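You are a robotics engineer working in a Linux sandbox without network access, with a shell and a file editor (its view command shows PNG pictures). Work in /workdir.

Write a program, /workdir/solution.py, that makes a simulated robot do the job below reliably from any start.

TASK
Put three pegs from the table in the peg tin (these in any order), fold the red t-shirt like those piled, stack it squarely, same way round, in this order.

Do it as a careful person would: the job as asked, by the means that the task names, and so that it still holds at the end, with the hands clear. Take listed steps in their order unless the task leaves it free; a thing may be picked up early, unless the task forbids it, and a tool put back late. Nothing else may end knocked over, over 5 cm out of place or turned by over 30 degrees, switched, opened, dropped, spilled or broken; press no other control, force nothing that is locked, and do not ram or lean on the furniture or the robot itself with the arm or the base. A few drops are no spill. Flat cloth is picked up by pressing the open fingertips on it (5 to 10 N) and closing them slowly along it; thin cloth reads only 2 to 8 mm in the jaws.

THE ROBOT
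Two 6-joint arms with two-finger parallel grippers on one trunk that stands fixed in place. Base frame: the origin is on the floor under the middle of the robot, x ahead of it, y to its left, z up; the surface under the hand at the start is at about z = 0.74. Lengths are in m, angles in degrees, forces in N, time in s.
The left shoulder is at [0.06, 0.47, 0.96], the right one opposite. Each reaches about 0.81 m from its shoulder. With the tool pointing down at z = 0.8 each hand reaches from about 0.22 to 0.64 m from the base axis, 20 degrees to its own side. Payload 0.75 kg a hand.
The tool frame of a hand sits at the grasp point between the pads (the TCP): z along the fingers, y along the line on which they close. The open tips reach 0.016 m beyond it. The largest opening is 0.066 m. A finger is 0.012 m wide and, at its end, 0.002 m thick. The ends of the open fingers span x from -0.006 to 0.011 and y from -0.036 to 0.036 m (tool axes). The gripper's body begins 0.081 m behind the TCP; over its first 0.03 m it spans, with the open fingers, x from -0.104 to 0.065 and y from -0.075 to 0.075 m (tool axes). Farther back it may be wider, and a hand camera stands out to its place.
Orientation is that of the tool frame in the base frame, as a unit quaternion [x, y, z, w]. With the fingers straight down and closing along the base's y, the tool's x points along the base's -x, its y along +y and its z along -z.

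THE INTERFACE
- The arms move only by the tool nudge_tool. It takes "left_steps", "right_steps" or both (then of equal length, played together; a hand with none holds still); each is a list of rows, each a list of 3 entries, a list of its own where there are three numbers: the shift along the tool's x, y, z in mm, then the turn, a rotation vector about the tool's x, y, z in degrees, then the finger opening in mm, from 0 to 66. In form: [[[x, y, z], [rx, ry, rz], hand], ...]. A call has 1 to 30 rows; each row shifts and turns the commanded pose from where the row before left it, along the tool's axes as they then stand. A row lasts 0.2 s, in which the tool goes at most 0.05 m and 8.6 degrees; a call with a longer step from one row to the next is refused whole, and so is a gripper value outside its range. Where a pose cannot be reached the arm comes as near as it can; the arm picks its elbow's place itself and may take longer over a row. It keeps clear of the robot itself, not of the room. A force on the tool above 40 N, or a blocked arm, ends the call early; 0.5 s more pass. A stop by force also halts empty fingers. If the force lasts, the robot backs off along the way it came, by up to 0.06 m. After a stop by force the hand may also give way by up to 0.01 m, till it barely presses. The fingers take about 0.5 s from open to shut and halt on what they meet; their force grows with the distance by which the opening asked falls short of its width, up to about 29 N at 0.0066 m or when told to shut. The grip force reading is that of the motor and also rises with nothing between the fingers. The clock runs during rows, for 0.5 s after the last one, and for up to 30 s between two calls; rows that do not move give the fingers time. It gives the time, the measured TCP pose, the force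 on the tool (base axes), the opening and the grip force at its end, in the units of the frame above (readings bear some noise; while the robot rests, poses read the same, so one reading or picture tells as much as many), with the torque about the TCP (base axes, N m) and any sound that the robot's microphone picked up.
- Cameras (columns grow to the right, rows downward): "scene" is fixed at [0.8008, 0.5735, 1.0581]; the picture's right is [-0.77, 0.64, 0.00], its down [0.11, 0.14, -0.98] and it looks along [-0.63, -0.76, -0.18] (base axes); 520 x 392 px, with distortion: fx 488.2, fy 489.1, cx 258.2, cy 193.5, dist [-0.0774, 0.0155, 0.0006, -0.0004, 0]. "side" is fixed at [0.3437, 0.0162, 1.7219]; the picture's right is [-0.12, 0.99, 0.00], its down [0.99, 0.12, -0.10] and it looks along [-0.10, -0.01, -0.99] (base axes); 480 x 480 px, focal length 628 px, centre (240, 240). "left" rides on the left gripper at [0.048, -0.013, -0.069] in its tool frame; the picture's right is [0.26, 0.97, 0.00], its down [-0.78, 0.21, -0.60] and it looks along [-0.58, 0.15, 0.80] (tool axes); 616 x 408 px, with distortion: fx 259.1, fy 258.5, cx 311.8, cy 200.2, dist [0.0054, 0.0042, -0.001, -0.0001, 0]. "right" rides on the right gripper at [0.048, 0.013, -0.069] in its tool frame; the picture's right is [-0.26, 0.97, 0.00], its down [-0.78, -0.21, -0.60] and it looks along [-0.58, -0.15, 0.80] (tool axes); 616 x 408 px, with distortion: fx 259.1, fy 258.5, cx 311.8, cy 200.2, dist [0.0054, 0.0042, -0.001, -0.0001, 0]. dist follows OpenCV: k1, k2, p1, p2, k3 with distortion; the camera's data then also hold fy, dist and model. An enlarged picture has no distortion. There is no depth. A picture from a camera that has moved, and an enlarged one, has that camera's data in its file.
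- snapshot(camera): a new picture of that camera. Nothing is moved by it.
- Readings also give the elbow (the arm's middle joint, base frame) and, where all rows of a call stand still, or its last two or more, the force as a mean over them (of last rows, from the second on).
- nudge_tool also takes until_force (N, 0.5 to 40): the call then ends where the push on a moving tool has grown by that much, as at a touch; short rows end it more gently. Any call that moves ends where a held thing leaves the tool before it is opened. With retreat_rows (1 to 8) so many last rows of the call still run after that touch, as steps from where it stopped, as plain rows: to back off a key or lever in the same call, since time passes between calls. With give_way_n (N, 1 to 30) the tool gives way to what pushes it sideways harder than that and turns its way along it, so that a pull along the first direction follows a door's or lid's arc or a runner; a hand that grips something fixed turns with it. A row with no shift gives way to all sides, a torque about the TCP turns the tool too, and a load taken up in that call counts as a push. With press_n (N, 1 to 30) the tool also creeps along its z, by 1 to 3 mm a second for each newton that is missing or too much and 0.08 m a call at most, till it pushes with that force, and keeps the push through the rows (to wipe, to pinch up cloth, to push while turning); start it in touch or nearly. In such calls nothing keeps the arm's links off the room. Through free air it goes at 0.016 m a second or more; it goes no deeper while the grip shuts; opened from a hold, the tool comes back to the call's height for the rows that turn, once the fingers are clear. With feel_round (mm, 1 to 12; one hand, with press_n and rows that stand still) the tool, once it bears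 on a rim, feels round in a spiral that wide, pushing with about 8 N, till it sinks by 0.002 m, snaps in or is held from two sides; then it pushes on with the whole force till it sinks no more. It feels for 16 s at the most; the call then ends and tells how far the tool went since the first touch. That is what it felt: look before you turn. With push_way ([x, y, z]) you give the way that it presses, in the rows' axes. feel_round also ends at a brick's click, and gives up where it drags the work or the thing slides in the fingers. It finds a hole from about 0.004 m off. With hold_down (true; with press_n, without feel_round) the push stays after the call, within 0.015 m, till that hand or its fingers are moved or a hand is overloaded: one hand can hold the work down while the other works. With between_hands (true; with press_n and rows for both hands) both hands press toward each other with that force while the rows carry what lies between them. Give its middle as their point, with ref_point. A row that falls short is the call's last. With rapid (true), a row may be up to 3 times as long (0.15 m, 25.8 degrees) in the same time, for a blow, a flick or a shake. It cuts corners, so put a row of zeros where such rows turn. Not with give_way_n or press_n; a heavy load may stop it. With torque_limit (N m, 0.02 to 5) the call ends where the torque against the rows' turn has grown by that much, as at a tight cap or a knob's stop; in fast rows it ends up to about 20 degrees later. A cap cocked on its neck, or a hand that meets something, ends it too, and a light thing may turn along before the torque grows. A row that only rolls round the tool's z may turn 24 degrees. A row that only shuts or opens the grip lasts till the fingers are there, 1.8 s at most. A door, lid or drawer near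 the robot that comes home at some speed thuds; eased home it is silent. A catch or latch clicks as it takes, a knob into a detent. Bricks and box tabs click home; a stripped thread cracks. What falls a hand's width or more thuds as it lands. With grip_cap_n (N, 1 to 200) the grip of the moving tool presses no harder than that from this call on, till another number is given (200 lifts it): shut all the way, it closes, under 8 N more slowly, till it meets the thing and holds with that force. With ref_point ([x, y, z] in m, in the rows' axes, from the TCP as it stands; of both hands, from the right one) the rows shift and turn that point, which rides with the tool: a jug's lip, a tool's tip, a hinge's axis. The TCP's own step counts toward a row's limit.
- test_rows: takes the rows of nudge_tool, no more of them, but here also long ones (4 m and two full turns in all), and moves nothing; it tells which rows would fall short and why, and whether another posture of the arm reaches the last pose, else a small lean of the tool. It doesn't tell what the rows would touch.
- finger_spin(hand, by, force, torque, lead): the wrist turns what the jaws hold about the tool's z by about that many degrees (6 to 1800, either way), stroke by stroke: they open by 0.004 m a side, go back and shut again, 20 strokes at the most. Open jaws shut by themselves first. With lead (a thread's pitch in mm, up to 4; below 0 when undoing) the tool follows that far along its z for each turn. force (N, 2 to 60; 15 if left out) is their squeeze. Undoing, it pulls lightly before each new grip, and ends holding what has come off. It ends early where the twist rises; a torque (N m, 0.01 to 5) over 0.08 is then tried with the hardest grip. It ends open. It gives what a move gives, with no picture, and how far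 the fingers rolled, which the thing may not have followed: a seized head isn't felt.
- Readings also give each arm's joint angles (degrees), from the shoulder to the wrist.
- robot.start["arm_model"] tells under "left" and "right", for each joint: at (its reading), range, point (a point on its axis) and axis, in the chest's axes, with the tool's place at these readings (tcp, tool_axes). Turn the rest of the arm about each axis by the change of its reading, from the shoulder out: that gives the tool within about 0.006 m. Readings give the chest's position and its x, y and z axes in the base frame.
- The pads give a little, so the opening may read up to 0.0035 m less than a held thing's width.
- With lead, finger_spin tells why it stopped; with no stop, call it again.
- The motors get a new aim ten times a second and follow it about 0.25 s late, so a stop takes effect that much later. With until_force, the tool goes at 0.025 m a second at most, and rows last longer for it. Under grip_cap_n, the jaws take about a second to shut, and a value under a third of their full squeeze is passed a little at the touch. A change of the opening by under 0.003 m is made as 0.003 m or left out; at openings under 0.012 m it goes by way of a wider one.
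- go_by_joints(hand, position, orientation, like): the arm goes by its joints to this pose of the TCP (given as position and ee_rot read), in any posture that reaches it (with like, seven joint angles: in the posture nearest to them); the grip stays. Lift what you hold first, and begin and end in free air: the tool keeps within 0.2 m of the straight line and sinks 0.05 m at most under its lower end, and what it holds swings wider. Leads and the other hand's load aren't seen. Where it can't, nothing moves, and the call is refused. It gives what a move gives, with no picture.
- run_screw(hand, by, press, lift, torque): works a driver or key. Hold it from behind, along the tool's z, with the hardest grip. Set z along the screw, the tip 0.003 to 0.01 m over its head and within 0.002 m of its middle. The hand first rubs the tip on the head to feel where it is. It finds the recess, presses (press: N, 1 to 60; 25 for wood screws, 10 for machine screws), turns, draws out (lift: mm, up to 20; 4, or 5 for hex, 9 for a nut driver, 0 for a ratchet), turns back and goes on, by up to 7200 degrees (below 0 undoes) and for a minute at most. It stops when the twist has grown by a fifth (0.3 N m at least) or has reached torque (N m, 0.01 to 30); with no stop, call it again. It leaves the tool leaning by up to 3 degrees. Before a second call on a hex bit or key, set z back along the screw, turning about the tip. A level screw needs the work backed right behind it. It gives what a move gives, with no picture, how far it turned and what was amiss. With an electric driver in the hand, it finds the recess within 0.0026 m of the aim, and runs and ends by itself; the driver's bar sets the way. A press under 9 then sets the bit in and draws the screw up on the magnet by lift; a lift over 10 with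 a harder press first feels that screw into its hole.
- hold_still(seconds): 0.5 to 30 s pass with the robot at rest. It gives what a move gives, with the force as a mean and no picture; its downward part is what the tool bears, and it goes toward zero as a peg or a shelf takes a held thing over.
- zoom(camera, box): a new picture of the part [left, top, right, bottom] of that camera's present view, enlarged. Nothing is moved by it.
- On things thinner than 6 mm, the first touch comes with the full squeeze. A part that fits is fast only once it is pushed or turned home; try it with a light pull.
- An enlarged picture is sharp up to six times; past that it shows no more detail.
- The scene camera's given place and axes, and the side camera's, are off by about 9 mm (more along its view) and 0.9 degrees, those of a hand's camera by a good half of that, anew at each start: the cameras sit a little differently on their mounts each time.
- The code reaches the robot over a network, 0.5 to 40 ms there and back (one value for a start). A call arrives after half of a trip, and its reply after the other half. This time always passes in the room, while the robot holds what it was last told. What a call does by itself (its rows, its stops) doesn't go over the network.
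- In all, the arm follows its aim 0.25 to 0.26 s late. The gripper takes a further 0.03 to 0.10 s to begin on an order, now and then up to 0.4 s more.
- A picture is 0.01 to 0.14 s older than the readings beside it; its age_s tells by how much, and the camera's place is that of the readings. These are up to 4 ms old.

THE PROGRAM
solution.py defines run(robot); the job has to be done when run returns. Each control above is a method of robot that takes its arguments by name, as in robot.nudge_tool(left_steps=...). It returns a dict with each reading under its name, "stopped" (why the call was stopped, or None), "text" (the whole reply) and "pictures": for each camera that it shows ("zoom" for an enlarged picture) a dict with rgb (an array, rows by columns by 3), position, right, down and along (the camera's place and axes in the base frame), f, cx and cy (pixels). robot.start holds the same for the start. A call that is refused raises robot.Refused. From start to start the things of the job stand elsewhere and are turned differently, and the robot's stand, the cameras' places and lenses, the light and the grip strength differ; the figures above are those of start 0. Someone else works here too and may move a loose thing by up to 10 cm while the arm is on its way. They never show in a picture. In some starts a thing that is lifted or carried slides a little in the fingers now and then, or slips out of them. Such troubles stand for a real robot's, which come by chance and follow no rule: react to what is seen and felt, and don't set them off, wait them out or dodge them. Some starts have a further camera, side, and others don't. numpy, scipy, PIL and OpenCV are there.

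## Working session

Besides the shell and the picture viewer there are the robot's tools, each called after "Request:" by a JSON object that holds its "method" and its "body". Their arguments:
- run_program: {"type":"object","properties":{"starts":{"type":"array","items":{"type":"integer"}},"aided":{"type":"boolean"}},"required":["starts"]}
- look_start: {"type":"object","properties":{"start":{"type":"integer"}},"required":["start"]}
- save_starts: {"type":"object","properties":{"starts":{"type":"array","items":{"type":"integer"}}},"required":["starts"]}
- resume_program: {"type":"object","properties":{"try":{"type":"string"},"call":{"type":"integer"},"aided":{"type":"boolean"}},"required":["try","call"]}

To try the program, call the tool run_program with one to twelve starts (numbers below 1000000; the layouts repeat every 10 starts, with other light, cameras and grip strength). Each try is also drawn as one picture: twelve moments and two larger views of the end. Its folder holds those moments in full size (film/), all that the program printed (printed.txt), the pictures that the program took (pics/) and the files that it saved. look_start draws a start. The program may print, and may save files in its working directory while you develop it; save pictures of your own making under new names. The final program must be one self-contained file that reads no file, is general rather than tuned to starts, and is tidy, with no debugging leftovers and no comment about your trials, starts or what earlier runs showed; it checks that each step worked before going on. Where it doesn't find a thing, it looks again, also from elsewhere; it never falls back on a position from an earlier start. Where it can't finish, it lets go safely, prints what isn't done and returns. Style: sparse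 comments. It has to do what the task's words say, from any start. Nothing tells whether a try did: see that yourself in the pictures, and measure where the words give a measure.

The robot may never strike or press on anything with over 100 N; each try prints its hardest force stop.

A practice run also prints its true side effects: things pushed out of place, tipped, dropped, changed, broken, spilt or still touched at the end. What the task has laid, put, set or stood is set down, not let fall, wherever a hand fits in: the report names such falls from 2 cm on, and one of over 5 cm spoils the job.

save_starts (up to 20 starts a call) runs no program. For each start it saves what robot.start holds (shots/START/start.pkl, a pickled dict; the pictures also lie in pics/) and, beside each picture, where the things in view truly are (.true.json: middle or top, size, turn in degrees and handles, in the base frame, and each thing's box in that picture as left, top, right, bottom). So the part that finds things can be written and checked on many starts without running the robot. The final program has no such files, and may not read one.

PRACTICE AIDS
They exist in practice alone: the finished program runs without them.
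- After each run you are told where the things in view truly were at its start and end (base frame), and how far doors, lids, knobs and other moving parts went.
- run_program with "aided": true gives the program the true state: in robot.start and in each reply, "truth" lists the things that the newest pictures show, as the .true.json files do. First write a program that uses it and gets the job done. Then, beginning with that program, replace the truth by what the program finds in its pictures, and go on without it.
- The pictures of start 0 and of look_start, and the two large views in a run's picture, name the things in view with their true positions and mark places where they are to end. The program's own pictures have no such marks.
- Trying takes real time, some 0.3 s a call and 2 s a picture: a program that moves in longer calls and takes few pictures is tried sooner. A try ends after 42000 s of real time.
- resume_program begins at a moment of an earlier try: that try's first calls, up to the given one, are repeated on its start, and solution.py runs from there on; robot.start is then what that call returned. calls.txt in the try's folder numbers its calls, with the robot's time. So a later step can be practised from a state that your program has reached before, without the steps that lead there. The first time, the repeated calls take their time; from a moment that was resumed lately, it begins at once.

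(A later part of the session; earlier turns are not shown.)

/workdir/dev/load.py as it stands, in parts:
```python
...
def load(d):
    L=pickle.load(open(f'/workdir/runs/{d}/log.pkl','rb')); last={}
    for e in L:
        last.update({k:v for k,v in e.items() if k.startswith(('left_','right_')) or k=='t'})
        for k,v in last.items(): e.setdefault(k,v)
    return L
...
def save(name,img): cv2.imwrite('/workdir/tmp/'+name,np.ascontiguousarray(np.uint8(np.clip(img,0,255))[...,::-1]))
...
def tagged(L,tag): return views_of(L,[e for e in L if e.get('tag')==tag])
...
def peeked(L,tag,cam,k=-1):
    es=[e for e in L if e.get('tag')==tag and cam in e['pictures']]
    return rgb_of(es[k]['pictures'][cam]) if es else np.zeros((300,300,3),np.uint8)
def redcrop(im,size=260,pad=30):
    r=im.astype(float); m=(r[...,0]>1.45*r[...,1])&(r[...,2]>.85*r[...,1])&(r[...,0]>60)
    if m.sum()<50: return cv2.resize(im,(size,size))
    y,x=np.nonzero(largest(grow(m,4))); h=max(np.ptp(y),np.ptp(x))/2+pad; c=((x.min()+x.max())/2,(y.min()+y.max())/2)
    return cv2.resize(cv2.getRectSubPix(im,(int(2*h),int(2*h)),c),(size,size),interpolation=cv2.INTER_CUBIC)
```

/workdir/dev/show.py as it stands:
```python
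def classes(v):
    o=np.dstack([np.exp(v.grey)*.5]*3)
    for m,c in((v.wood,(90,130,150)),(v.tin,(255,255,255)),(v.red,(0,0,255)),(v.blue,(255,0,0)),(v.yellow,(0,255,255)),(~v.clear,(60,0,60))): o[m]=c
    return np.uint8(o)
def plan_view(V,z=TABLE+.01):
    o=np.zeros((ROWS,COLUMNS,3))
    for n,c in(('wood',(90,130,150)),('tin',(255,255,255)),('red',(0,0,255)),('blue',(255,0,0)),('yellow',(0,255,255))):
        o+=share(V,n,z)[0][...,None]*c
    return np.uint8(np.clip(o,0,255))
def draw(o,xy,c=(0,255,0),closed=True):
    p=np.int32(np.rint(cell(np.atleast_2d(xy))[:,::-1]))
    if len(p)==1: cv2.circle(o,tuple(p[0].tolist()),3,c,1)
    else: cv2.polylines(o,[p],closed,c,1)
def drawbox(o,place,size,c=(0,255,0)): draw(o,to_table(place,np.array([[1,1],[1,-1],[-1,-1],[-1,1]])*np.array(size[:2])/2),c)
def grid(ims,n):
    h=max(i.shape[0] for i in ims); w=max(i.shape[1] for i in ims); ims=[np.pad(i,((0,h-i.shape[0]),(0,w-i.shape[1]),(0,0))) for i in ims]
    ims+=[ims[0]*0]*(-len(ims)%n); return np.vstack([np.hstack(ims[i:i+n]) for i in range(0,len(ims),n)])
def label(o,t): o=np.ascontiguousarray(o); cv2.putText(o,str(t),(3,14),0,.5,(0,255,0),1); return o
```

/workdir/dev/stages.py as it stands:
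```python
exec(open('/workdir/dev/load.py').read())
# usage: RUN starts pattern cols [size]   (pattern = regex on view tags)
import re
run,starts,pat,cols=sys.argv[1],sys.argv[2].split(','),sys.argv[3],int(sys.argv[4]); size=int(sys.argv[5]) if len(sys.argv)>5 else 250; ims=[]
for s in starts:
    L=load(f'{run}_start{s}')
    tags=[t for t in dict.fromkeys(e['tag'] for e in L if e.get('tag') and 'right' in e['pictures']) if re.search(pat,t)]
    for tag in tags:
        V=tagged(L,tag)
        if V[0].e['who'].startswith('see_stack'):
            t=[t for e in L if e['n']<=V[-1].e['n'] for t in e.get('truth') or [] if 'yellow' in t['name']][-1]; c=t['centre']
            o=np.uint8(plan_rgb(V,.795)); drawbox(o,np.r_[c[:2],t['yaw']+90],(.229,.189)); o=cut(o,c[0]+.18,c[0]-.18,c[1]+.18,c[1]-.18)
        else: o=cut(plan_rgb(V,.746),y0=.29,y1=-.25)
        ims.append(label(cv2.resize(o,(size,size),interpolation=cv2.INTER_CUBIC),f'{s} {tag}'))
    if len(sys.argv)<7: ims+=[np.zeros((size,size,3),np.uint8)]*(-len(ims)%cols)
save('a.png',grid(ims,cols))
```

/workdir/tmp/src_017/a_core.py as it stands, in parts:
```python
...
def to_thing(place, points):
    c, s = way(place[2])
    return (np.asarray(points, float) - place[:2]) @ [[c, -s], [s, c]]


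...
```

```bash
cd /workdir && grep -H "SEE.*work\|SEE.*see_packet" runs/017_start*/log.txt | cut -c1-200; python dev/stages.py 017 28,30,31,32,33,34,35,38,39 'see_packet|work' 6 300 x
```

```text
runs/017_start28/log.txt:SEE 10.see_packet  place [0.233, 0.001, -178.135] pile [0.455, -0.404, 19.392]
runs/017_start28/log.txt:SEE 11.work [0.007, 0.001, -0.001, -0.008] place [0.629, 0.013, 183.27] pile [0.379, -0.011, 7.639]
runs/017_start30/log.txt:SEE 11.see_packet  place [0.24, -0.002, -175.53] pile [0.382, -0.447, 2.905]
runs/017_start30/log.txt:SEE 12.work [0.003, 0.0, 0.002, 0.018] place [0.626, 0.025, 175.601] pile [0.368, 0.035, -1.744]
runs/017_start31/log.txt:SEE 10.see_packet  place [0.227, -0.004, -177.249] pile [0.429, -0.459, -3.128]
runs/017_start31/log.txt:SEE 11.work [0.002, 0.004, 0.002, 0.002] place [0.608, 0.006, 184.764] pile [0.359, -0.019, 5.8]
runs/017_start32/log.txt:SEE 10.see_packet  place [0.228, 0.0, -177.612] pile [0.38, -0.491, 28.481]
runs/017_start32/log.txt:SEE 11.work [0.013, 0.01, -0.015, 0.006] place [0.62, 0.029, 182.793] pile [0.354, 0.012, 3.415]
runs/017_start33/log.txt:SEE 10.see_packet  place [0.227, 0.006, -179.074] pile [0.418, -0.396, -4.413]
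runs/017_start33/log.txt:SEE 11.work [0.008, 0.005, 0.003, 0.027] place [0.619, 0.013, 180.0] pile [0.37, 0.007, -0.853]
runs/017_start34/log.txt:SEE 12.see_packet  place [0.235, 0.018, 178.813] pile [0.481, -0.377, -11.495]
runs/017_start34/log.txt:SEE 13.work [0.01, 0.012, 0.0, 0.011] place [0.644, 0.011, 180.0] pile [0.377, 0.001, -1.152]
runs/017_start35/log.txt:SEE 10.see_packet  place [0.239, 0.002, -178.275] pile [0.396, -0.429, 14.506]
runs/017_start35/log.txt:SEE 11.work [0.008, 0.001, 0.005, 0.021] place [0.648, 0.03, 180.0] pile [0.385, 0.026, 6.516]
runs/017_start38/log.txt:SEE 10.see_packet  place [0.231, 0.004, -177.034] pile [0.453, -0.404, 19.508]
runs/017_start38/log.txt:SEE 11.work [0.005, -0.003, 0.007, -0.001] place [0.63, 0.027, 185.807] pile [0.379, -0.01, 7.039]
runs/017_start39/log.txt:SEE 10.see_packet  place [0.226, 0.001, -178.038] pile [0.39, -0.384, 15.788]
runs/017_start39/log.txt:SEE 11.work [0.002, -0.005, -0.005, 0.011] place [0.611, 0.009, 176.186] pile [0.357, 0.015, -0.402]
```

View /workdir/tmp/a.png

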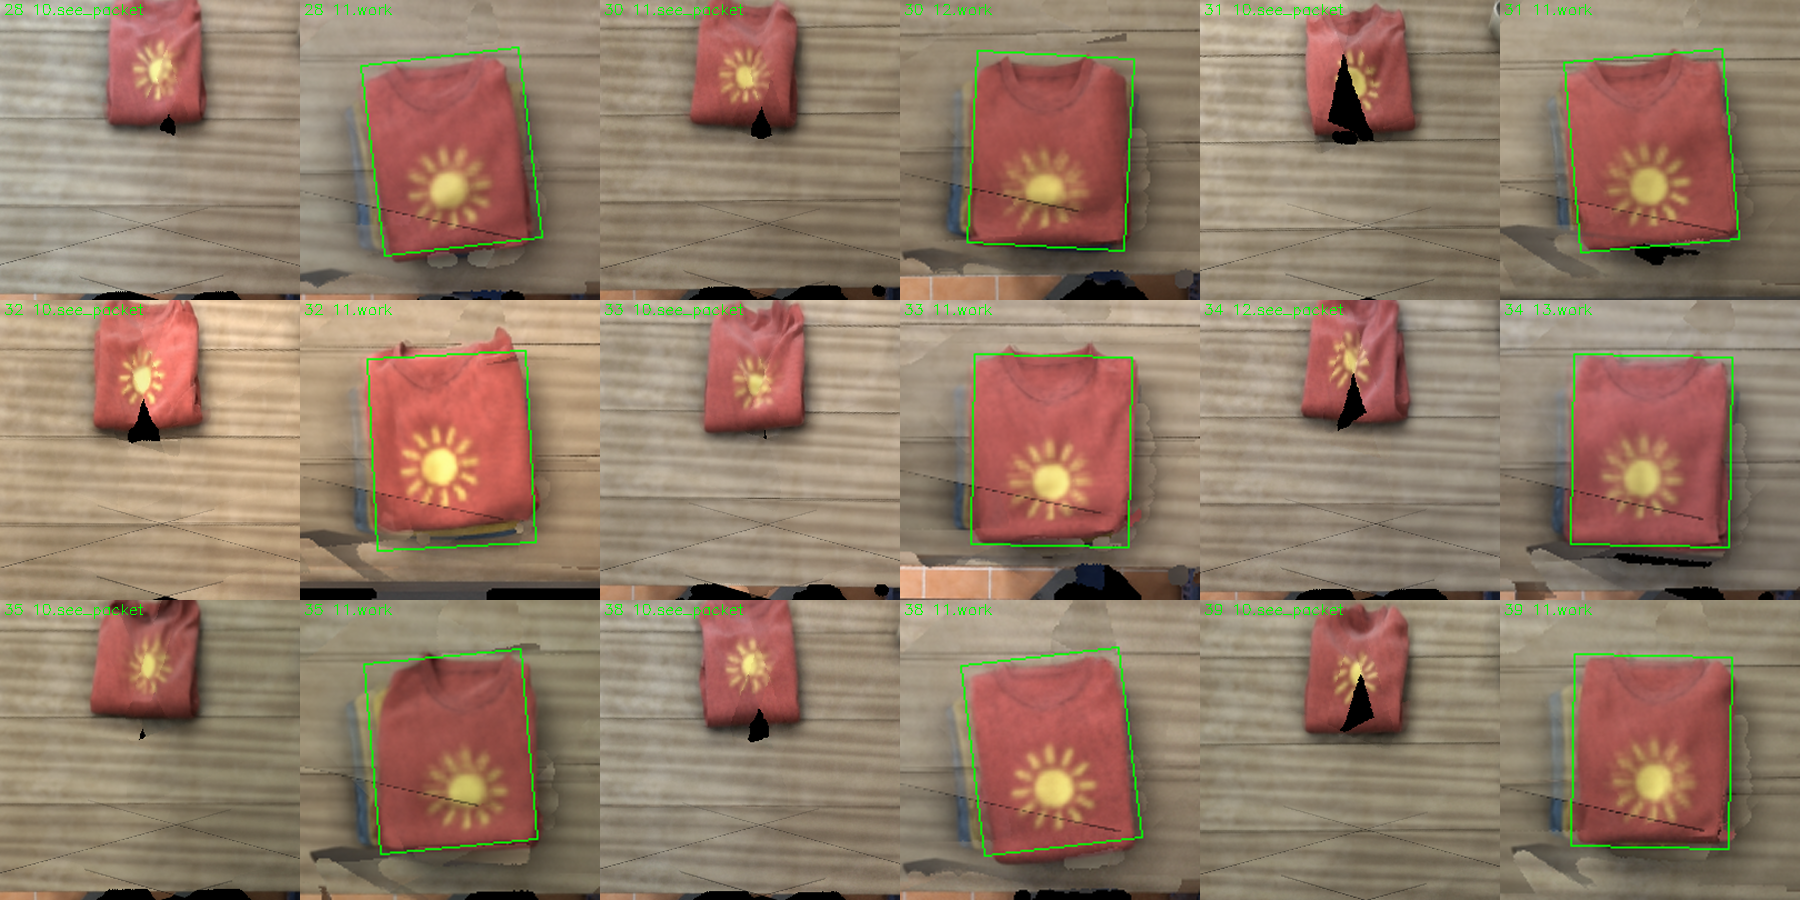

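```bash
cd /workdir && for s in 28 29 30 31 32 33 34 35 36 37 38 39; do echo $s $(grep -o "t [0-9.]* real [0-9]*" runs/017_start$s/log.txt | tail -1) $(stat -c %y runs/017_start$s/film.png); done; ls runs/017_start28 runs/017_start28/film
```

```text
28 t 382.8 real 4345 1970-01-01 00:00:00.000000000 +0000
29 t 453.8 real 5773 1970-01-01 00:00:00.000000000 +0000
30 t 420.8 real 4841 1970-01-01 00:00:00.000000000 +0000
31 t 464.5 real 4858 1970-01-01 00:00:00.000000000 +0000
32 t 454.6 real 4983 1970-01-01 00:00:00.000000000 +0000
33 t 372.1 real 4503 1970-01-01 00:00:00.000000000 +0000
34 t 581.2 real 5712 1970-01-01 00:00:00.000000000 +0000
35 t 389.3 real 4409 1970-01-01 00:00:00.000000000 +0000
36 t 241.1 real 1005 1970-01-01 00:00:00.000000000 +0000
37 t 230.9 real 967 1970-01-01 00:00:00.000000000 +0000
38 t 372.3 real 4409 1970-01-01 00:00:00.000000000 +0000
39 t 427.7 real 4429 1970-01-01 00:00:00.000000000 +0000
runs/017_start28:
calls.txt
film
film.png
log.pkl
log.txt
pics
printed.txt
solution.py

runs/017_start28/film:
00_0s.png
01_50s.png
02_74s.png
03_106s.png
04_133s.png
05_161s.png
06_182s.png
07_230s.png
08_289s.png
09_318s.png
10_351s.png
11_383s.png
```

View /workdir/runs/017_start28/film.png

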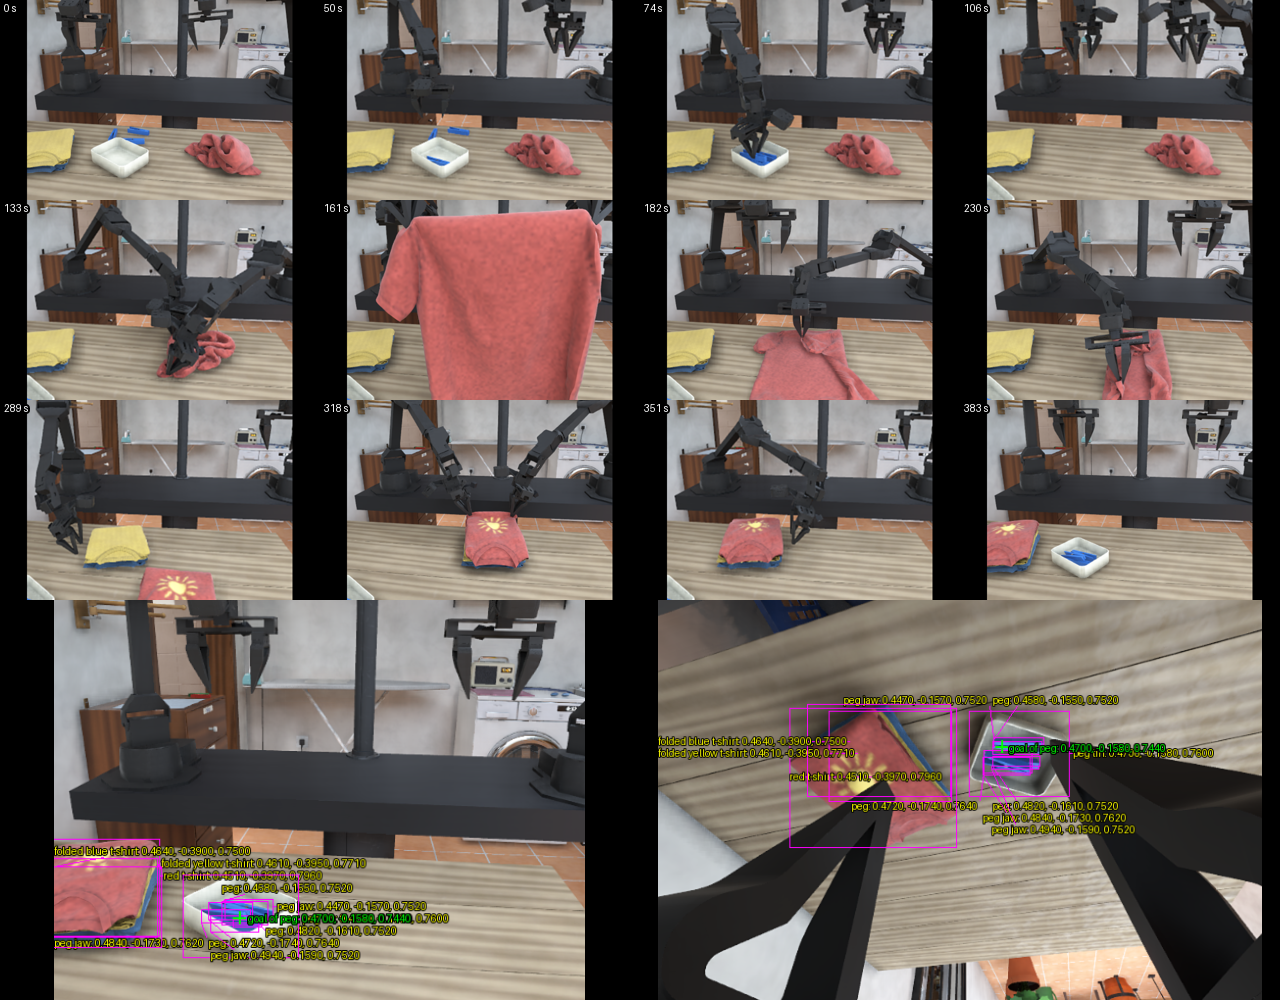

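```bash
cd /workdir && cat tmp/t5.py; cat tmp/t1.py; python tmp/t1.py 017 28,30,31,32,33,34,35,38,39 2>&1 | cut -c1-150 | head -90
```

```text
exec(open('/workdir/dev/load.py').read())
ims=[]
for s in ('3','4','6'):
    L=load(f'012_start{s}')
    for t,c in (('packet','side'),('stack>hanging','scene'),('stack>hanging','side'),('stacked','side'),('stacked','scene')):
        ims.append(label(redcrop(peeked(L,t,c),300,25),f'{s} {t}'))
for s in ('20','23','25'):
    L=load(f'014_start{s}')
    tags=[t for t in dict.fromkeys(e['tag'] for e in L if e.get('tag')) if 'see_packet' in t or 'work' in t][-3:]
    for t,c in ((tags[0],'side'),(tags[0],'scene'),(tags[1],'scene'),(tags[2],'side'),(tags[2],'scene')):
        ims.append(label(redcrop(peeked(L,t,c),300,25),f'{s} {t}'))
save('a.png',grid(ims,5))
exec(open('/workdir/dev/load.py').read())
for s in sys.argv[2].split(','):
    L=load(f'{sys.argv[1]}_start{s}'); last=None; print('==',s)
    T={}
    for e in L:
        for t in e.get('truth') or []: T[t['name']]=t
        ks=[k for k in T if 'yellow' in k or 'blue' in k and 'peg' not in k]
        now=np.array([np.r_[T[k]['centre'],T[k]['yaw']/100] for k in ks]).ravel()
        if last is None or len(now)!=len(last) or abs(now-last).max()>0.004:
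            print(e['n'],e['t'],e['who'][:40],*[f"{k[:6]} {np.round(T[k]['centre'],3).tolist()} {T[k]['yaw']:.0f}" for k in ks]); last=now
print(T.keys()); print([T[k] for k in ks])
== 28
0 0.0 __init__<<module><_run_code<_run_module_ folded [0.466, -0.4, 0.771] -72 folded [0.468, -0.405, 0.75] -74
233 272.9 slide_pile<fetch_pile<work<<module> folded [0.457, -0.368, 0.771] -68 folded [0.458, -0.375, 0.75] -70
234 274.4 slide_pile<fetch_pile<work<<module> folded [0.434, -0.292, 0.771] -71 folded [0.436, -0.295, 0.75] -73
235 276.2 slide_pile<fetch_pile<work<<module> folded [0.409, -0.182, 0.771] -75 folded [0.411, -0.181, 0.75] -77
245 290.4 slide_pile<fetch_pile<work<<module> folded [0.405, -0.161, 0.771] -76 folded [0.407, -0.16, 0.75] -78
246 291.8 slide_pile<fetch_pile<work<<module> folded [0.396, -0.099, 0.771] -79 folded [0.398, -0.097, 0.75] -82
247 293.5 slide_pile<fetch_pile<work<<module> folded [0.389, -0.01, 0.771] -83 folded [0.391, -0.009, 0.75] -86
297 335.8 slide_pile<return_pile<<module><_run_cod folded [0.389, -0.035, 0.771] -86 folded [0.392, -0.034, 0.75] -89
298 337.1 slide_pile<return_pile<<module><_run_cod folded [0.397, -0.102, 0.771] -84 folded [0.399, -0.099, 0.75] -86
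299 338.9 slide_pile<return_pile<<module><_run_cod folded [0.413, -0.196, 0.771] -79 folded [0.415, -0.191, 0.75] -82
309 353.5 slide_pile<return_pile<<module><_run_cod folded [0.419, -0.222, 0.771] -79 folded [0.421, -0.217, 0.75] -82
310 354.8 slide_pile<return_pile<<module><_run_cod folded [0.435, -0.294, 0.771] -78 folded [0.437, -0.289, 0.75] -80
311 356.6 slide_pile<return_pile<<module><_run_cod folded [0.461, -0.395, 0.771] -76 folded [0.464, -0.389, 0.75] -78
== 30
0 0.0 __init__<<module><_run_code<_run_module_ folded [0.38, -0.444, 0.771] -89 folded [0.38, -0.453, 0.75] -92
253 306.9 slide_pile<fetch_pile<work<<module> folded [0.38, -0.397, 0.771] -84 folded [0.382, -0.401, 0.75] -87
254 308.8 slide_pile<fetch_pile<work<<module> folded [0.376, -0.293, 0.771] -83 folded [0.378, -0.294, 0.75] -85
255 311.2 slide_pile<fetch_pile<work<<module> folded [0.367, -0.145, 0.771] -81 folded [0.369, -0.144, 0.75] -84
265 324.8 slide_pile<fetch_pile<work<<module> folded [0.365, -0.126, 0.771] -83 folded [0.367, -0.125, 0.75] -85
266 326.2 slide_pile<fetch_pile<work<<module> folded [0.364, -0.058, 0.771] -87 folded [0.366, -0.06, 0.75] -89
267 328.0 slide_pile<fetch_pile<work<<module> folded [0.37, 0.036, 0.771] -93 folded [0.369, 0.03, 0.75] -95
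317 371.7 slide_pile<return_pile<<module><_run_cod folded [0.367, 0.005, 0.771] -96 folded [0.366, -0.002, 0.75] -98
318 373.5 slide_pile<return_pile<<module><_run_cod folded [0.365, -0.084, 0.771] -92 folded [0.365, -0.088, 0.75] -94
319 375.9 slide_pile<return_pile<<module><_run_cod folded [0.371, -0.211, 0.771] -86 folded [0.373, -0.21, 0.75] -88
329 390.9 slide_pile<return_pile<<module><_run_cod folded [0.375, -0.249, 0.771] -87 folded [0.379, -0.248, 0.75] -89
330 392.4 slide_pile<return_pile<<module><_run_cod folded [0.381, -0.326, 0.771] -90 folded [0.382, -0.327, 0.75] -92
331 394.2 slide_pile<return_pile<<module><_run_cod folded [0.382, -0.434, 0.771] -93 folded [0.383, -0.438, 0.75] -96
332 395.8 slide_pile<return_pile<<module><_run_cod folded [0.382, -0.434, 0.771] -94 folded [0.383, -0.439, 0.75] -96
== 31
0 0.0 __init__<<module><_run_code<_run_module_ folded [0.427, -0.459, 0.771] -95 folded [0.425, -0.472, 0.75] -97
299 343.0 slide_pile<fetch_pile<work<<module> folded [0.43, -0.421, 0.771] -86 folded [0.432, -0.427, 0.75] -88
300 344.8 slide_pile<fetch_pile<work<<module> folded [0.425, -0.335, 0.771] -79 folded [0.428, -0.335, 0.75] -81
301 347.1 slide_pile<fetch_pile<work<<module> folded [0.405, -0.216, 0.771] -70 folded [0.407, -0.22, 0.75] -72
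311 361.2 slide_pile<fetch_pile<work<<module> folded [0.403, -0.209, 0.771] -69 folded [0.405, -0.213, 0.75] -71
312 362.4 slide_pile<fetch_pile<work<<module> folded [0.391, -0.171, 0.771] -70 folded [0.393, -0.175, 0.75] -71
313 363.5 slide_pile<fetch_pile<work<<module> folded [0.376, -0.121, 0.771] -70 folded [0.378, -0.125, 0.75] -71
323 377.1 slide_pile<fetch_pile<work<<module> folded [0.373, -0.111, 0.771] -72 folded [0.375, -0.112, 0.75] -74
324 378.3 slide_pile<fetch_pile<work<<module> folded [0.365, -0.07, 0.771] -77 folded [0.366, -0.067, 0.75] -79
325 379.8 slide_pile<fetch_pile<work<<module> folded [0.36, -0.02, 0.771] -85 folded [0.362, -0.02, 0.75] -87
375 419.1 slide_pile<return_pile<<module><_run_cod folded [0.36, -0.043, 0.771] -88 folded [0.361, -0.045, 0.75] -90
376 420.6 slide_pile<return_pile<<module><_run_cod folded [0.369, -0.117, 0.771] -82 folded [0.371, -0.114, 0.75] -84
377 422.4 slide_pile<return_pile<<module><_run_cod folded [0.393, -0.215, 0.771] -74 folded [0.395, -0.21, 0.75] -76
387 436.8 slide_pile<return_pile<<module><_run_cod folded [0.404, -0.255, 0.771] -78 folded [0.407, -0.248, 0.75] -79
388 438.4 slide_pile<return_pile<<module><_run_cod folded [0.422, -0.336, 0.771] -84 folded [0.425, -0.332, 0.75] -86
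389 440.3 slide_pile<return_pile<<module><_run_cod folded [0.428, -0.451, 0.771] -94 folded [0.429, -0.454, 0.75] -96
== 32
0 0.0 __init__<<module><_run_code<_run_module_ folded [0.374, -0.487, 0.771] -63 folded [0.377, -0.499, 0.75] -66
259 304.8 slide_pile<fetch_pile<work<<module> folded [0.367, -0.471, 0.771] -63 folded [0.369, -0.482, 0.75] -65
260 306.1 slide_pile<fetch_pile<work<<module> folded [0.351, -0.428, 0.771] -70 folded [0.353, -0.433, 0.75] -72
261 307.9 slide_pile<fetch_pile<work<<module> folded [0.34, -0.363, 0.771] -82 folded [0.342, -0.365, 0.75] -84
262 309.4 slide_pile<fetch_pile<work<<module> folded [0.34, -0.363, 0.771] -82 folded [0.342, -0.364, 0.75] -85
271 322.3 slide_pile<fetch_pile<work<<module> folded [0.339, -0.338, 0.771] -83 folded [0.341, -0.339, 0.75] -86
272 323.7 slide_pile<fetch_pile<work<<module> folded [0.338, -0.268, 0.771] -86 folded [0.34, -0.27, 0.75] -88
273 325.4 slide_pile<fetch_pile<work<<module> folded [0.341, -0.17, 0.771] -90 folded [0.34, -0.175, 0.75] -93
283 338.8 slide_pile<fetch_pile<work<<module> folded [0.342, -0.149, 0.771] -90 folded [0.341, -0.153, 0.75] -92
284 340.2 slide_pile<fetch_pile<work<<module> folded [0.346, -0.082, 0.771] -88 folded [0.345, -0.084, 0.75] -91
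285 341.9 slide_pile<fetch_pile<work<<module> folded [0.348, 0.013, 0.771] -87 folded [0.35, 0.012, 0.75] -89
340 388.8 slide_pile<return_pile<<module><_run_cod folded [0.346, -0.016, 0.771] -92 folded [0.346, -0.019, 0.75] -94
341 390.5 slide_pile<return_pile<<module><_run_cod folded [0.344, -0.094, 0.771] -93 folded [0.344, -0.097, 0.75] -95
342 392.2 slide_pile<return_pile<<module><_run_cod folded [0.34, -0.205, 0.771] -95 folded [0.34, -0.21, 0.75] -97
352 407.0 slide_pile<return_pile<<module><_run_cod folded [0.339, -0.225, 0.771] -95 folded [0.339, -0.23, 0.75] -97
353 408.3 slide_pile<return_pile<<module><_run_cod folded [0.337, -0.273, 0.771] -93 folded [0.338, -0.277, 0.75] -95
354 410.1 slide_pile<return_pile<<module><_run_cod folded [0.337, -0.339, 0.771] -91 folded [0.338, -0.34, 0.75] -93
364 425.4 slide_pile<return_pile<<module><_run_cod folded [0.339, -0.362, 0.771] -88 folded [0.342, -0.36, 0.75] -89
365 426.7 slide_pile<return_pile<<module><_run_cod folded [0.347, -0.415, 0.771] -80 folded [0.35, -0.409, 0.75] -82
366 428.5 slide_pile<return_pile<<module><_run_cod folded [0.37, -0.482, 0.771] -67 folded [0.371, -0.481, 0.75] -69
== 33
0 0.0 __init__<<module><_run_code<_run_module_ folded [0.42, -0.393, 0.771] -95 folded [0.418, -0.406, 0.75] -98
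235 264.7 slide_pile<fetch_pile<work<<module> folded [0.422, -0.356, 0.771] -86 folded [0.424, -0.362, 0.75] -89
236 266.4 slide_pile<fetch_pile<work<<module> folded [0.419, -0.279, 0.771] -79 folded [0.421, -0.279, 0.75] -81
237 268.8 slide_pile<fetch_pile<work<<module> folded [0.394, -0.173, 0.771] -68 folded [0.396, -0.175, 0.75] -70
247 282.7 slide_pile<fetch_pile<work<<module> folded [0.387, -0.151, 0.771] -70 folded [0.389, -0.152, 0.75] -72
248 284.0 slide_pile<fetch_pile<work<<module> folded [0.371, -0.086, 0.771] -77 folded [0.374, -0.081, 0.75] -79
249 285.7 slide_pile<fetch_pile<work<<module> folded [0.368, 0.009, 0.771] -90 folded [0.369, 0.005, 0.75] -90
258 300.6 pinch<take<take_end<stack folded [0.364, 0.008, 0.771] -91 folded [0.367, 0.004, 0.75] -91
299 325.9 slide_pile<return_pile<<module><_run_cod folded [0.364, -0.011, 0.771] -90 folded [0.368, -0.014, 0.75] -90
300 327.4 slide_pile<return_pile<<module><_run_cod folded [0.374, -0.09, 0.771] -85 folded [0.38, -0.087, 0.75] -85
301 329.2 slide_pile<return_pile<<module><_run_cod folded [0.396, -0.193, 0.771] -77 folded [0.401, -0.189, 0.75] -77
311 343.6 slide_pile<return_pile<<module><_run_cod folded [0.405, -0.224, 0.771] -81 folded [0.41, -0.219, 0.75] -80
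312 344.9 slide_pile<return_pile<<module><_run_cod folded [0.418, -0.29, 0.771] -87 folded [0.425, -0.289, 0.75] -87
313 346.7 slide_pile<return_pile<<module><_run_cod folded [0.422, -0.377, 0.771] -97 folded [0.426, -0.383, 0.75] -97
== 34
0 0.0 __init__<<module><_run_code<_run_module_ folded [0.489, -0.375, 0.771] -103 folded [0.486, -0.385, 0.75] -106
390 442.8 slide_pile<fetch_pile<work<<module> folded [0.454, -0.373, 0.771] -103 folded [0.458, -0.383, 0.75] -106
391 444.1 slide_pile<fetch_pile<work<<module> folded [0.395, -0.354, 0.771] -104 folded [0.402, -0.365, 0.75] -107
392 445.9 slide_pile<fetch_pile<work<<module> folded [0.319, -0.33, 0.771] -108 folded [0.324, -0.338, 0.75] -111
393 447.4 slide_pile<fetch_pile<work<<module> folded [0.318, -0.33, 0.771] -108 folded [0.324, -0.338, 0.75] -110
402 461.1 slide_pile<fetch_pile<work<<module> folded [0.327, -0.308, 0.771] -105 folded [0.333, -0.317, 0.75] -107
403 462.4 slide_pile<fetch_pile<work<<module> folded [0.346, -0.248, 0.771] -101 folded [0.353, -0.26, 0.75] -103
```

```bash
cd /workdir && cat > tmp/v1.py <<'E'
exec(open('/workdir/dev/load.py').read())
for s in sys.argv[2].split(','):
    L=load(f'{sys.argv[1]}_start{s}'); T={}
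    for e in L:
        for t in e.get('truth') or []: T[t['name']]=t
    if s==sys.argv[2].split(',')[0]: print(T['red t-shirt']); print(T['folded yellow t-shirt'])
    r,y=T['red t-shirt'],T['folded yellow t-shirt']; P=np.r_[y['centre'][:2],y['yaw']+90]
    print(s,'size',r.get('size'),'yaw',r.get('yaw'),y['yaw'],'centre',to_thing(P,r['centre'][:2]).round(3),r['centre'][2],'top',to_thing(P,r['top_middle'][:2]).round(3) if 'top_middle' in r else '', 'own',to_thing(P,np.array(r['own_corners'])[:,:2]).round(3).tolist())
E
python tmp/v1.py 017 28,30,31,32,33,34,35,38,39
```

```text
{'name': 'red t-shirt', 'centre': [0.451, -0.397, 0.796], 'corners': [[0.584, -0.435, 0.8], [0.543, -0.283, 0.792], [0.33, -0.342, 0.789], [0.373, -0.5, 0.793]], 'top_z': 0.82, 'own_corners': [[0.496, -0.373, 0.788], [0.481, -0.414, 0.795], [0.482, -0.429, 0.799], [0.499, -0.433, 0.804]], 'lies_open': 0.28, 'neck': [0.574, -0.363, 0.78]}
{'name': 'folded yellow t-shirt', 'centre': [0.461, -0.395, 0.771], 'size': [0.189, 0.229, 0.021], 'yaw': -76.0, 'tilt': 0, 'foot_top_z': [0.761, 0.782]}
28 size None yaw None -76.0 centre [-0.01  0.  ] 0.796 top  own [[0.039, 0.013], [0.015, -0.023], [0.012, -0.038], [0.028, -0.046]]
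30 size None yaw None -94.0 centre [-0.016 -0.002] 0.797 top  own [[0.035, 0.018], [0.037, -0.002], [-0.001, -0.04], [0.001, 0.04]]
31 size None yaw None -94.0 centre [-0.015  0.001] 0.796 top  own [[0.034, 0.027], [0.038, -0.013], [0.011, -0.019], [0.004, 0.051]]
32 size None yaw None -67.0 centre [ 0.004 -0.003] 0.794 top  own [[0.076, 0.035], [0.042, -0.021], [0.04, 0.02], [0.04, -0.053]]
33 size None yaw None -97.0 centre [-0.009  0.002] 0.795 top  own [[0.042, 0.012], [0.027, 0.007], [0.023, -0.022], [-0.011, 0.016]]
34 size None yaw None -96.0 centre [-0.007  0.004] 0.795 top  own [[0.026, 0.052], [0.013, -0.015], [0.034, -0.065], [0.022, 0.022]]
35 size None yaw None -78.0 centre [-0.014 -0.011] 0.795 top  own [[0.047, 0.003], [0.013, -0.001], [-0.012, -0.064], [-0.015, -0.006]]
38 size None yaw None -72.0 centre [-0.014 -0.001] 0.795 top  own [[0.014, 0.004], [0.021, -0.015], [0.017, -0.037], [0.03, 0.081]]
39 size None yaw None -79.0 centre [-0.005 -0.006] 0.796 top  own [[0.046, 0.004], [0.042, 0.004], [0.021, -0.057], [0.001, 0.001]]
```

```bash
cd /workdir && cat > tmp/v1.py <<'E'
exec(open('/workdir/dev/load.py').read())
ims=[]
for s in sys.argv[2].split(','):
    L=load(f'{sys.argv[1]}_start{s}'); T={}
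    for e in L:
        for t in e.get('truth') or []: T[t['name']]=t
    r,y=T['red t-shirt'],T['folded yellow t-shirt']; P=np.r_[y['centre'][:2],y['yaw']+90]
    print(s,'top',r['top_z'],'centre',(1e3*to_thing(P,r['centre'][:2])).round(),'neck',(1e3*to_thing(P,r['neck'][:2])).round(),r['neck'][2],'corners',(1e3*to_thing(P,np.array(r['corners'])[:,:2])).round().astype(int).tolist(),r['lies_open'])
    tags=[t for t in dict.fromkeys(e['tag'] for e in L if e.get('tag')) if 'work' in t and '>' not in t]
    if not tags: continue
    V=tagged(L,tags[-1])
    for v in (V[0],V[2],V[4]): ims.append(label(redcrop(v.rgb,290,22),s))
save('a.png',grid(ims,6))
E
python tmp/v1.py 017 28,30,31,32,33,34,35,38,39
```

```text
28 top 0.82 centre [-10.   0.] neck [117.   4.] 0.78 corners [[110, -69], [107, 89], [-114, 83], [-111, -81]] 0.28
30 top 0.821 centre [-16.  -2.] neck [105.  13.] 0.783 corners [[91, -85], [92, 88], [-113, 88], [-108, -96]] 0.28
31 top 0.821 centre [-15.   1.] neck [106.  11.] 0.783 corners [[97, 97], [-116, 82], [-112, -92], [101, -90]] 0.29
32 top 0.819 centre [ 4. -3.] neck [123.   4.] 0.768 corners [[121, -74], [116, 92], [-92, 93], [-101, -87]] 0.3
33 top 0.821 centre [-9.  2.] neck [117.   7.] 0.785 corners [[98, 98], [-112, 89], [-91, -90], [108, -97]] 0.3
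34 top 0.817 centre [-7.  4.] neck [121.   7.] 0.772 corners [[116, 94], [-108, 94], [-109, -81], [118, -78]] 0.3
35 top 0.817 centre [-14. -11.] neck [118. -28.] 0.782 corners [[103, -105], [103, 58], [-101, 88], [-116, -96]] 0.29
38 top 0.817 centre [-14.  -1.] neck [118. -10.] 0.78 corners [[110, -82], [110, 82], [-114, 76], [-117, -83]] 0.29
39 top 0.819 centre [-5. -6.] neck [120. -13.] 0.776 corners [[92, -101], [113, 77], [-103, 83], [-104, -87]] 0.28
```

View /workdir/tmp/a.png

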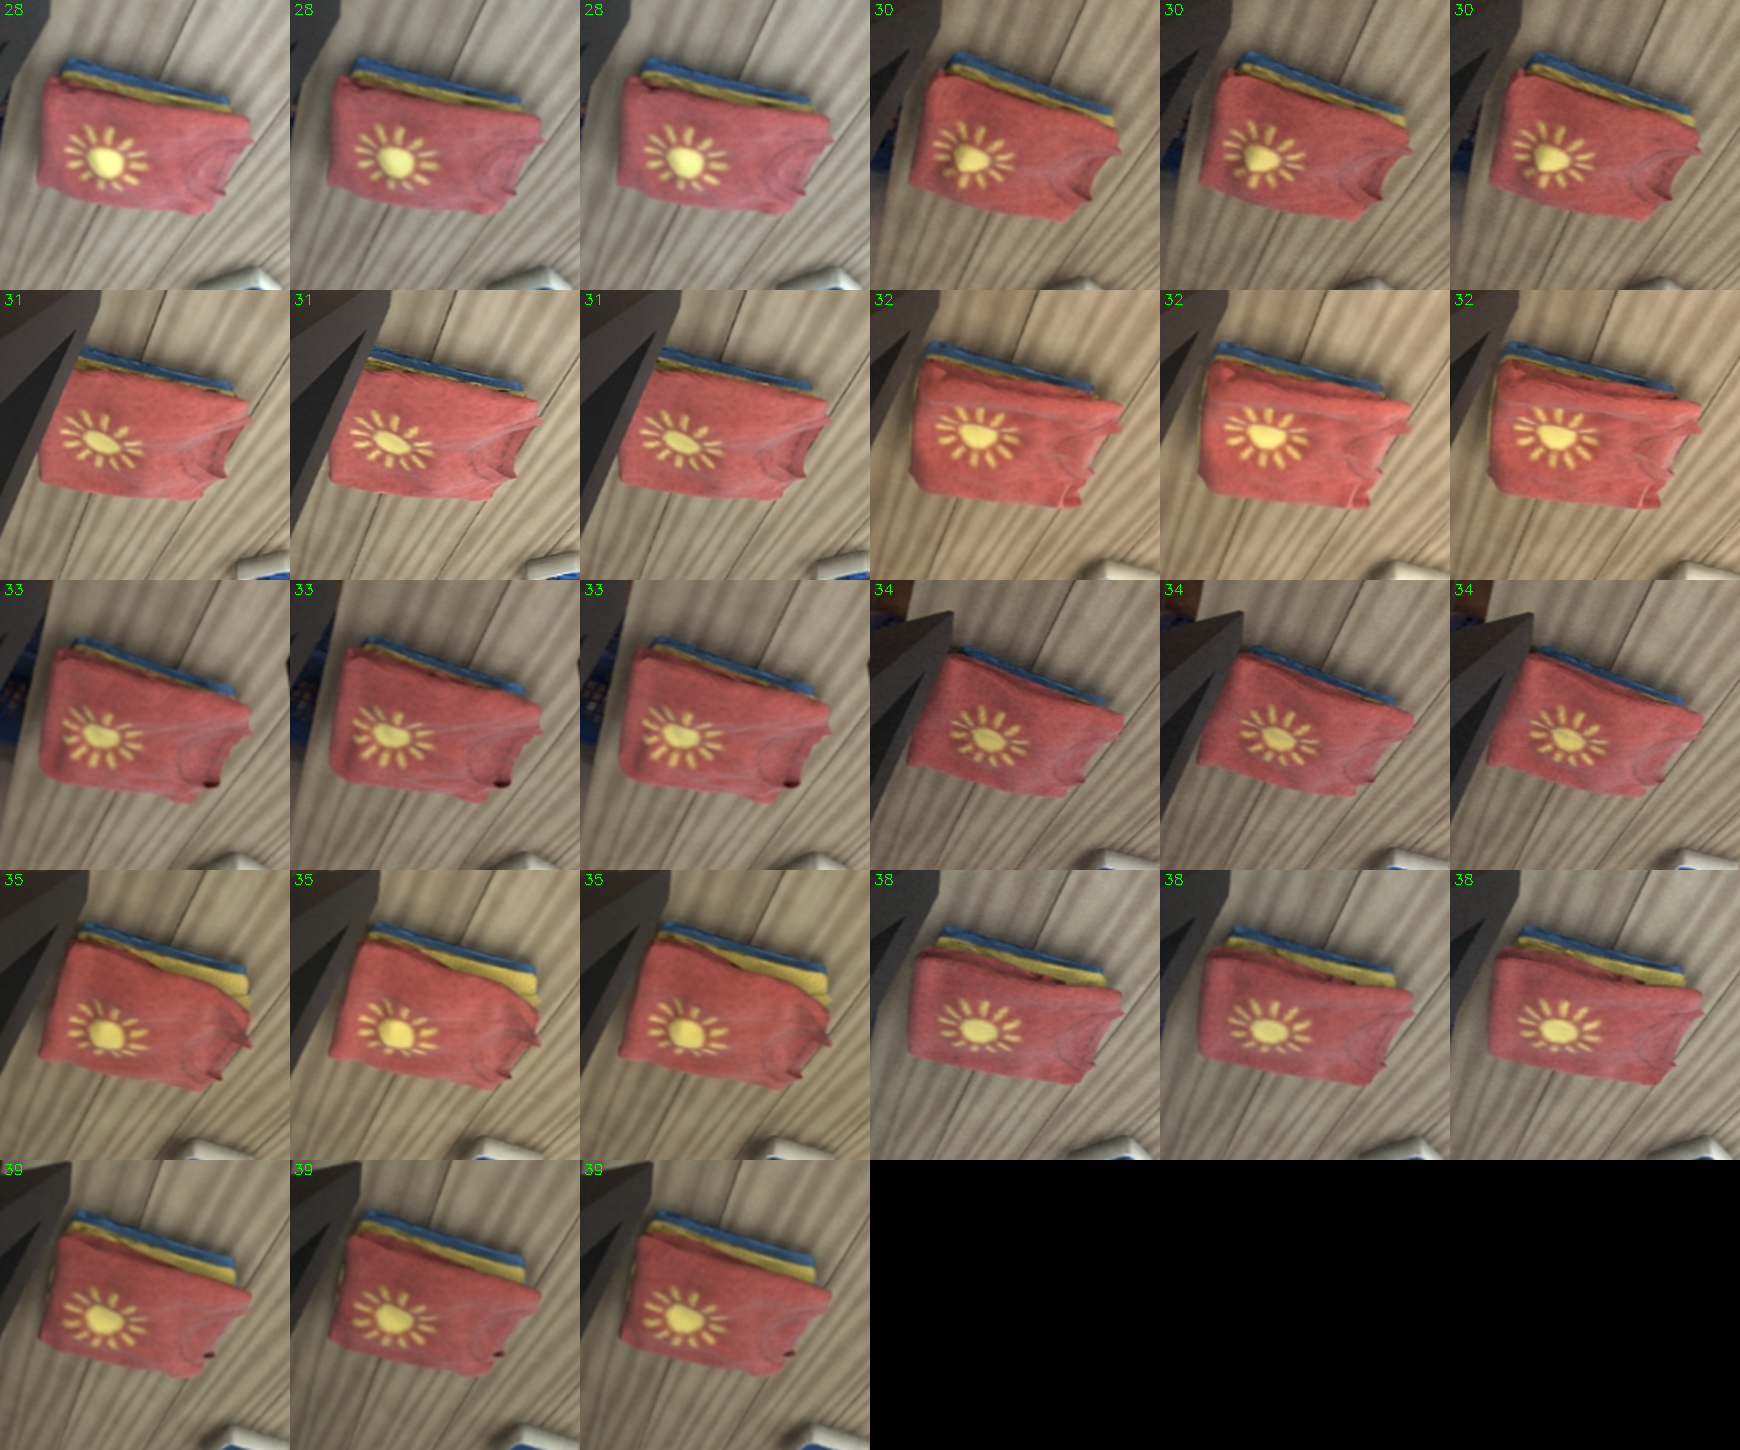

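```bash
cd /workdir && cat > tmp/v2.py <<'E'
exec(open('/workdir/dev/load.py').read())
ims=[]
for s in sys.argv[2].split(','):
    L=load(f'{sys.argv[1]}_start{s}')
    tags=[t for t in dict.fromkeys(e['tag'] for e in L if e.get('tag')) if 'work' in t and '>' not in t]
    if not tags: continue
    V=tagged(L,tags[-1])
    for v in (V[1],V[3]): ims.append(label(redcrop(v.rgb,280,22),s))
    ims.append(label(redcrop(peeked(L,tags[-1],'scene'),280,12),s))
save('a.png',grid(ims,6))
E
python tmp/v2.py 017 28,30,31,32,33,34,35,38,39
```

```text
(no output)
```

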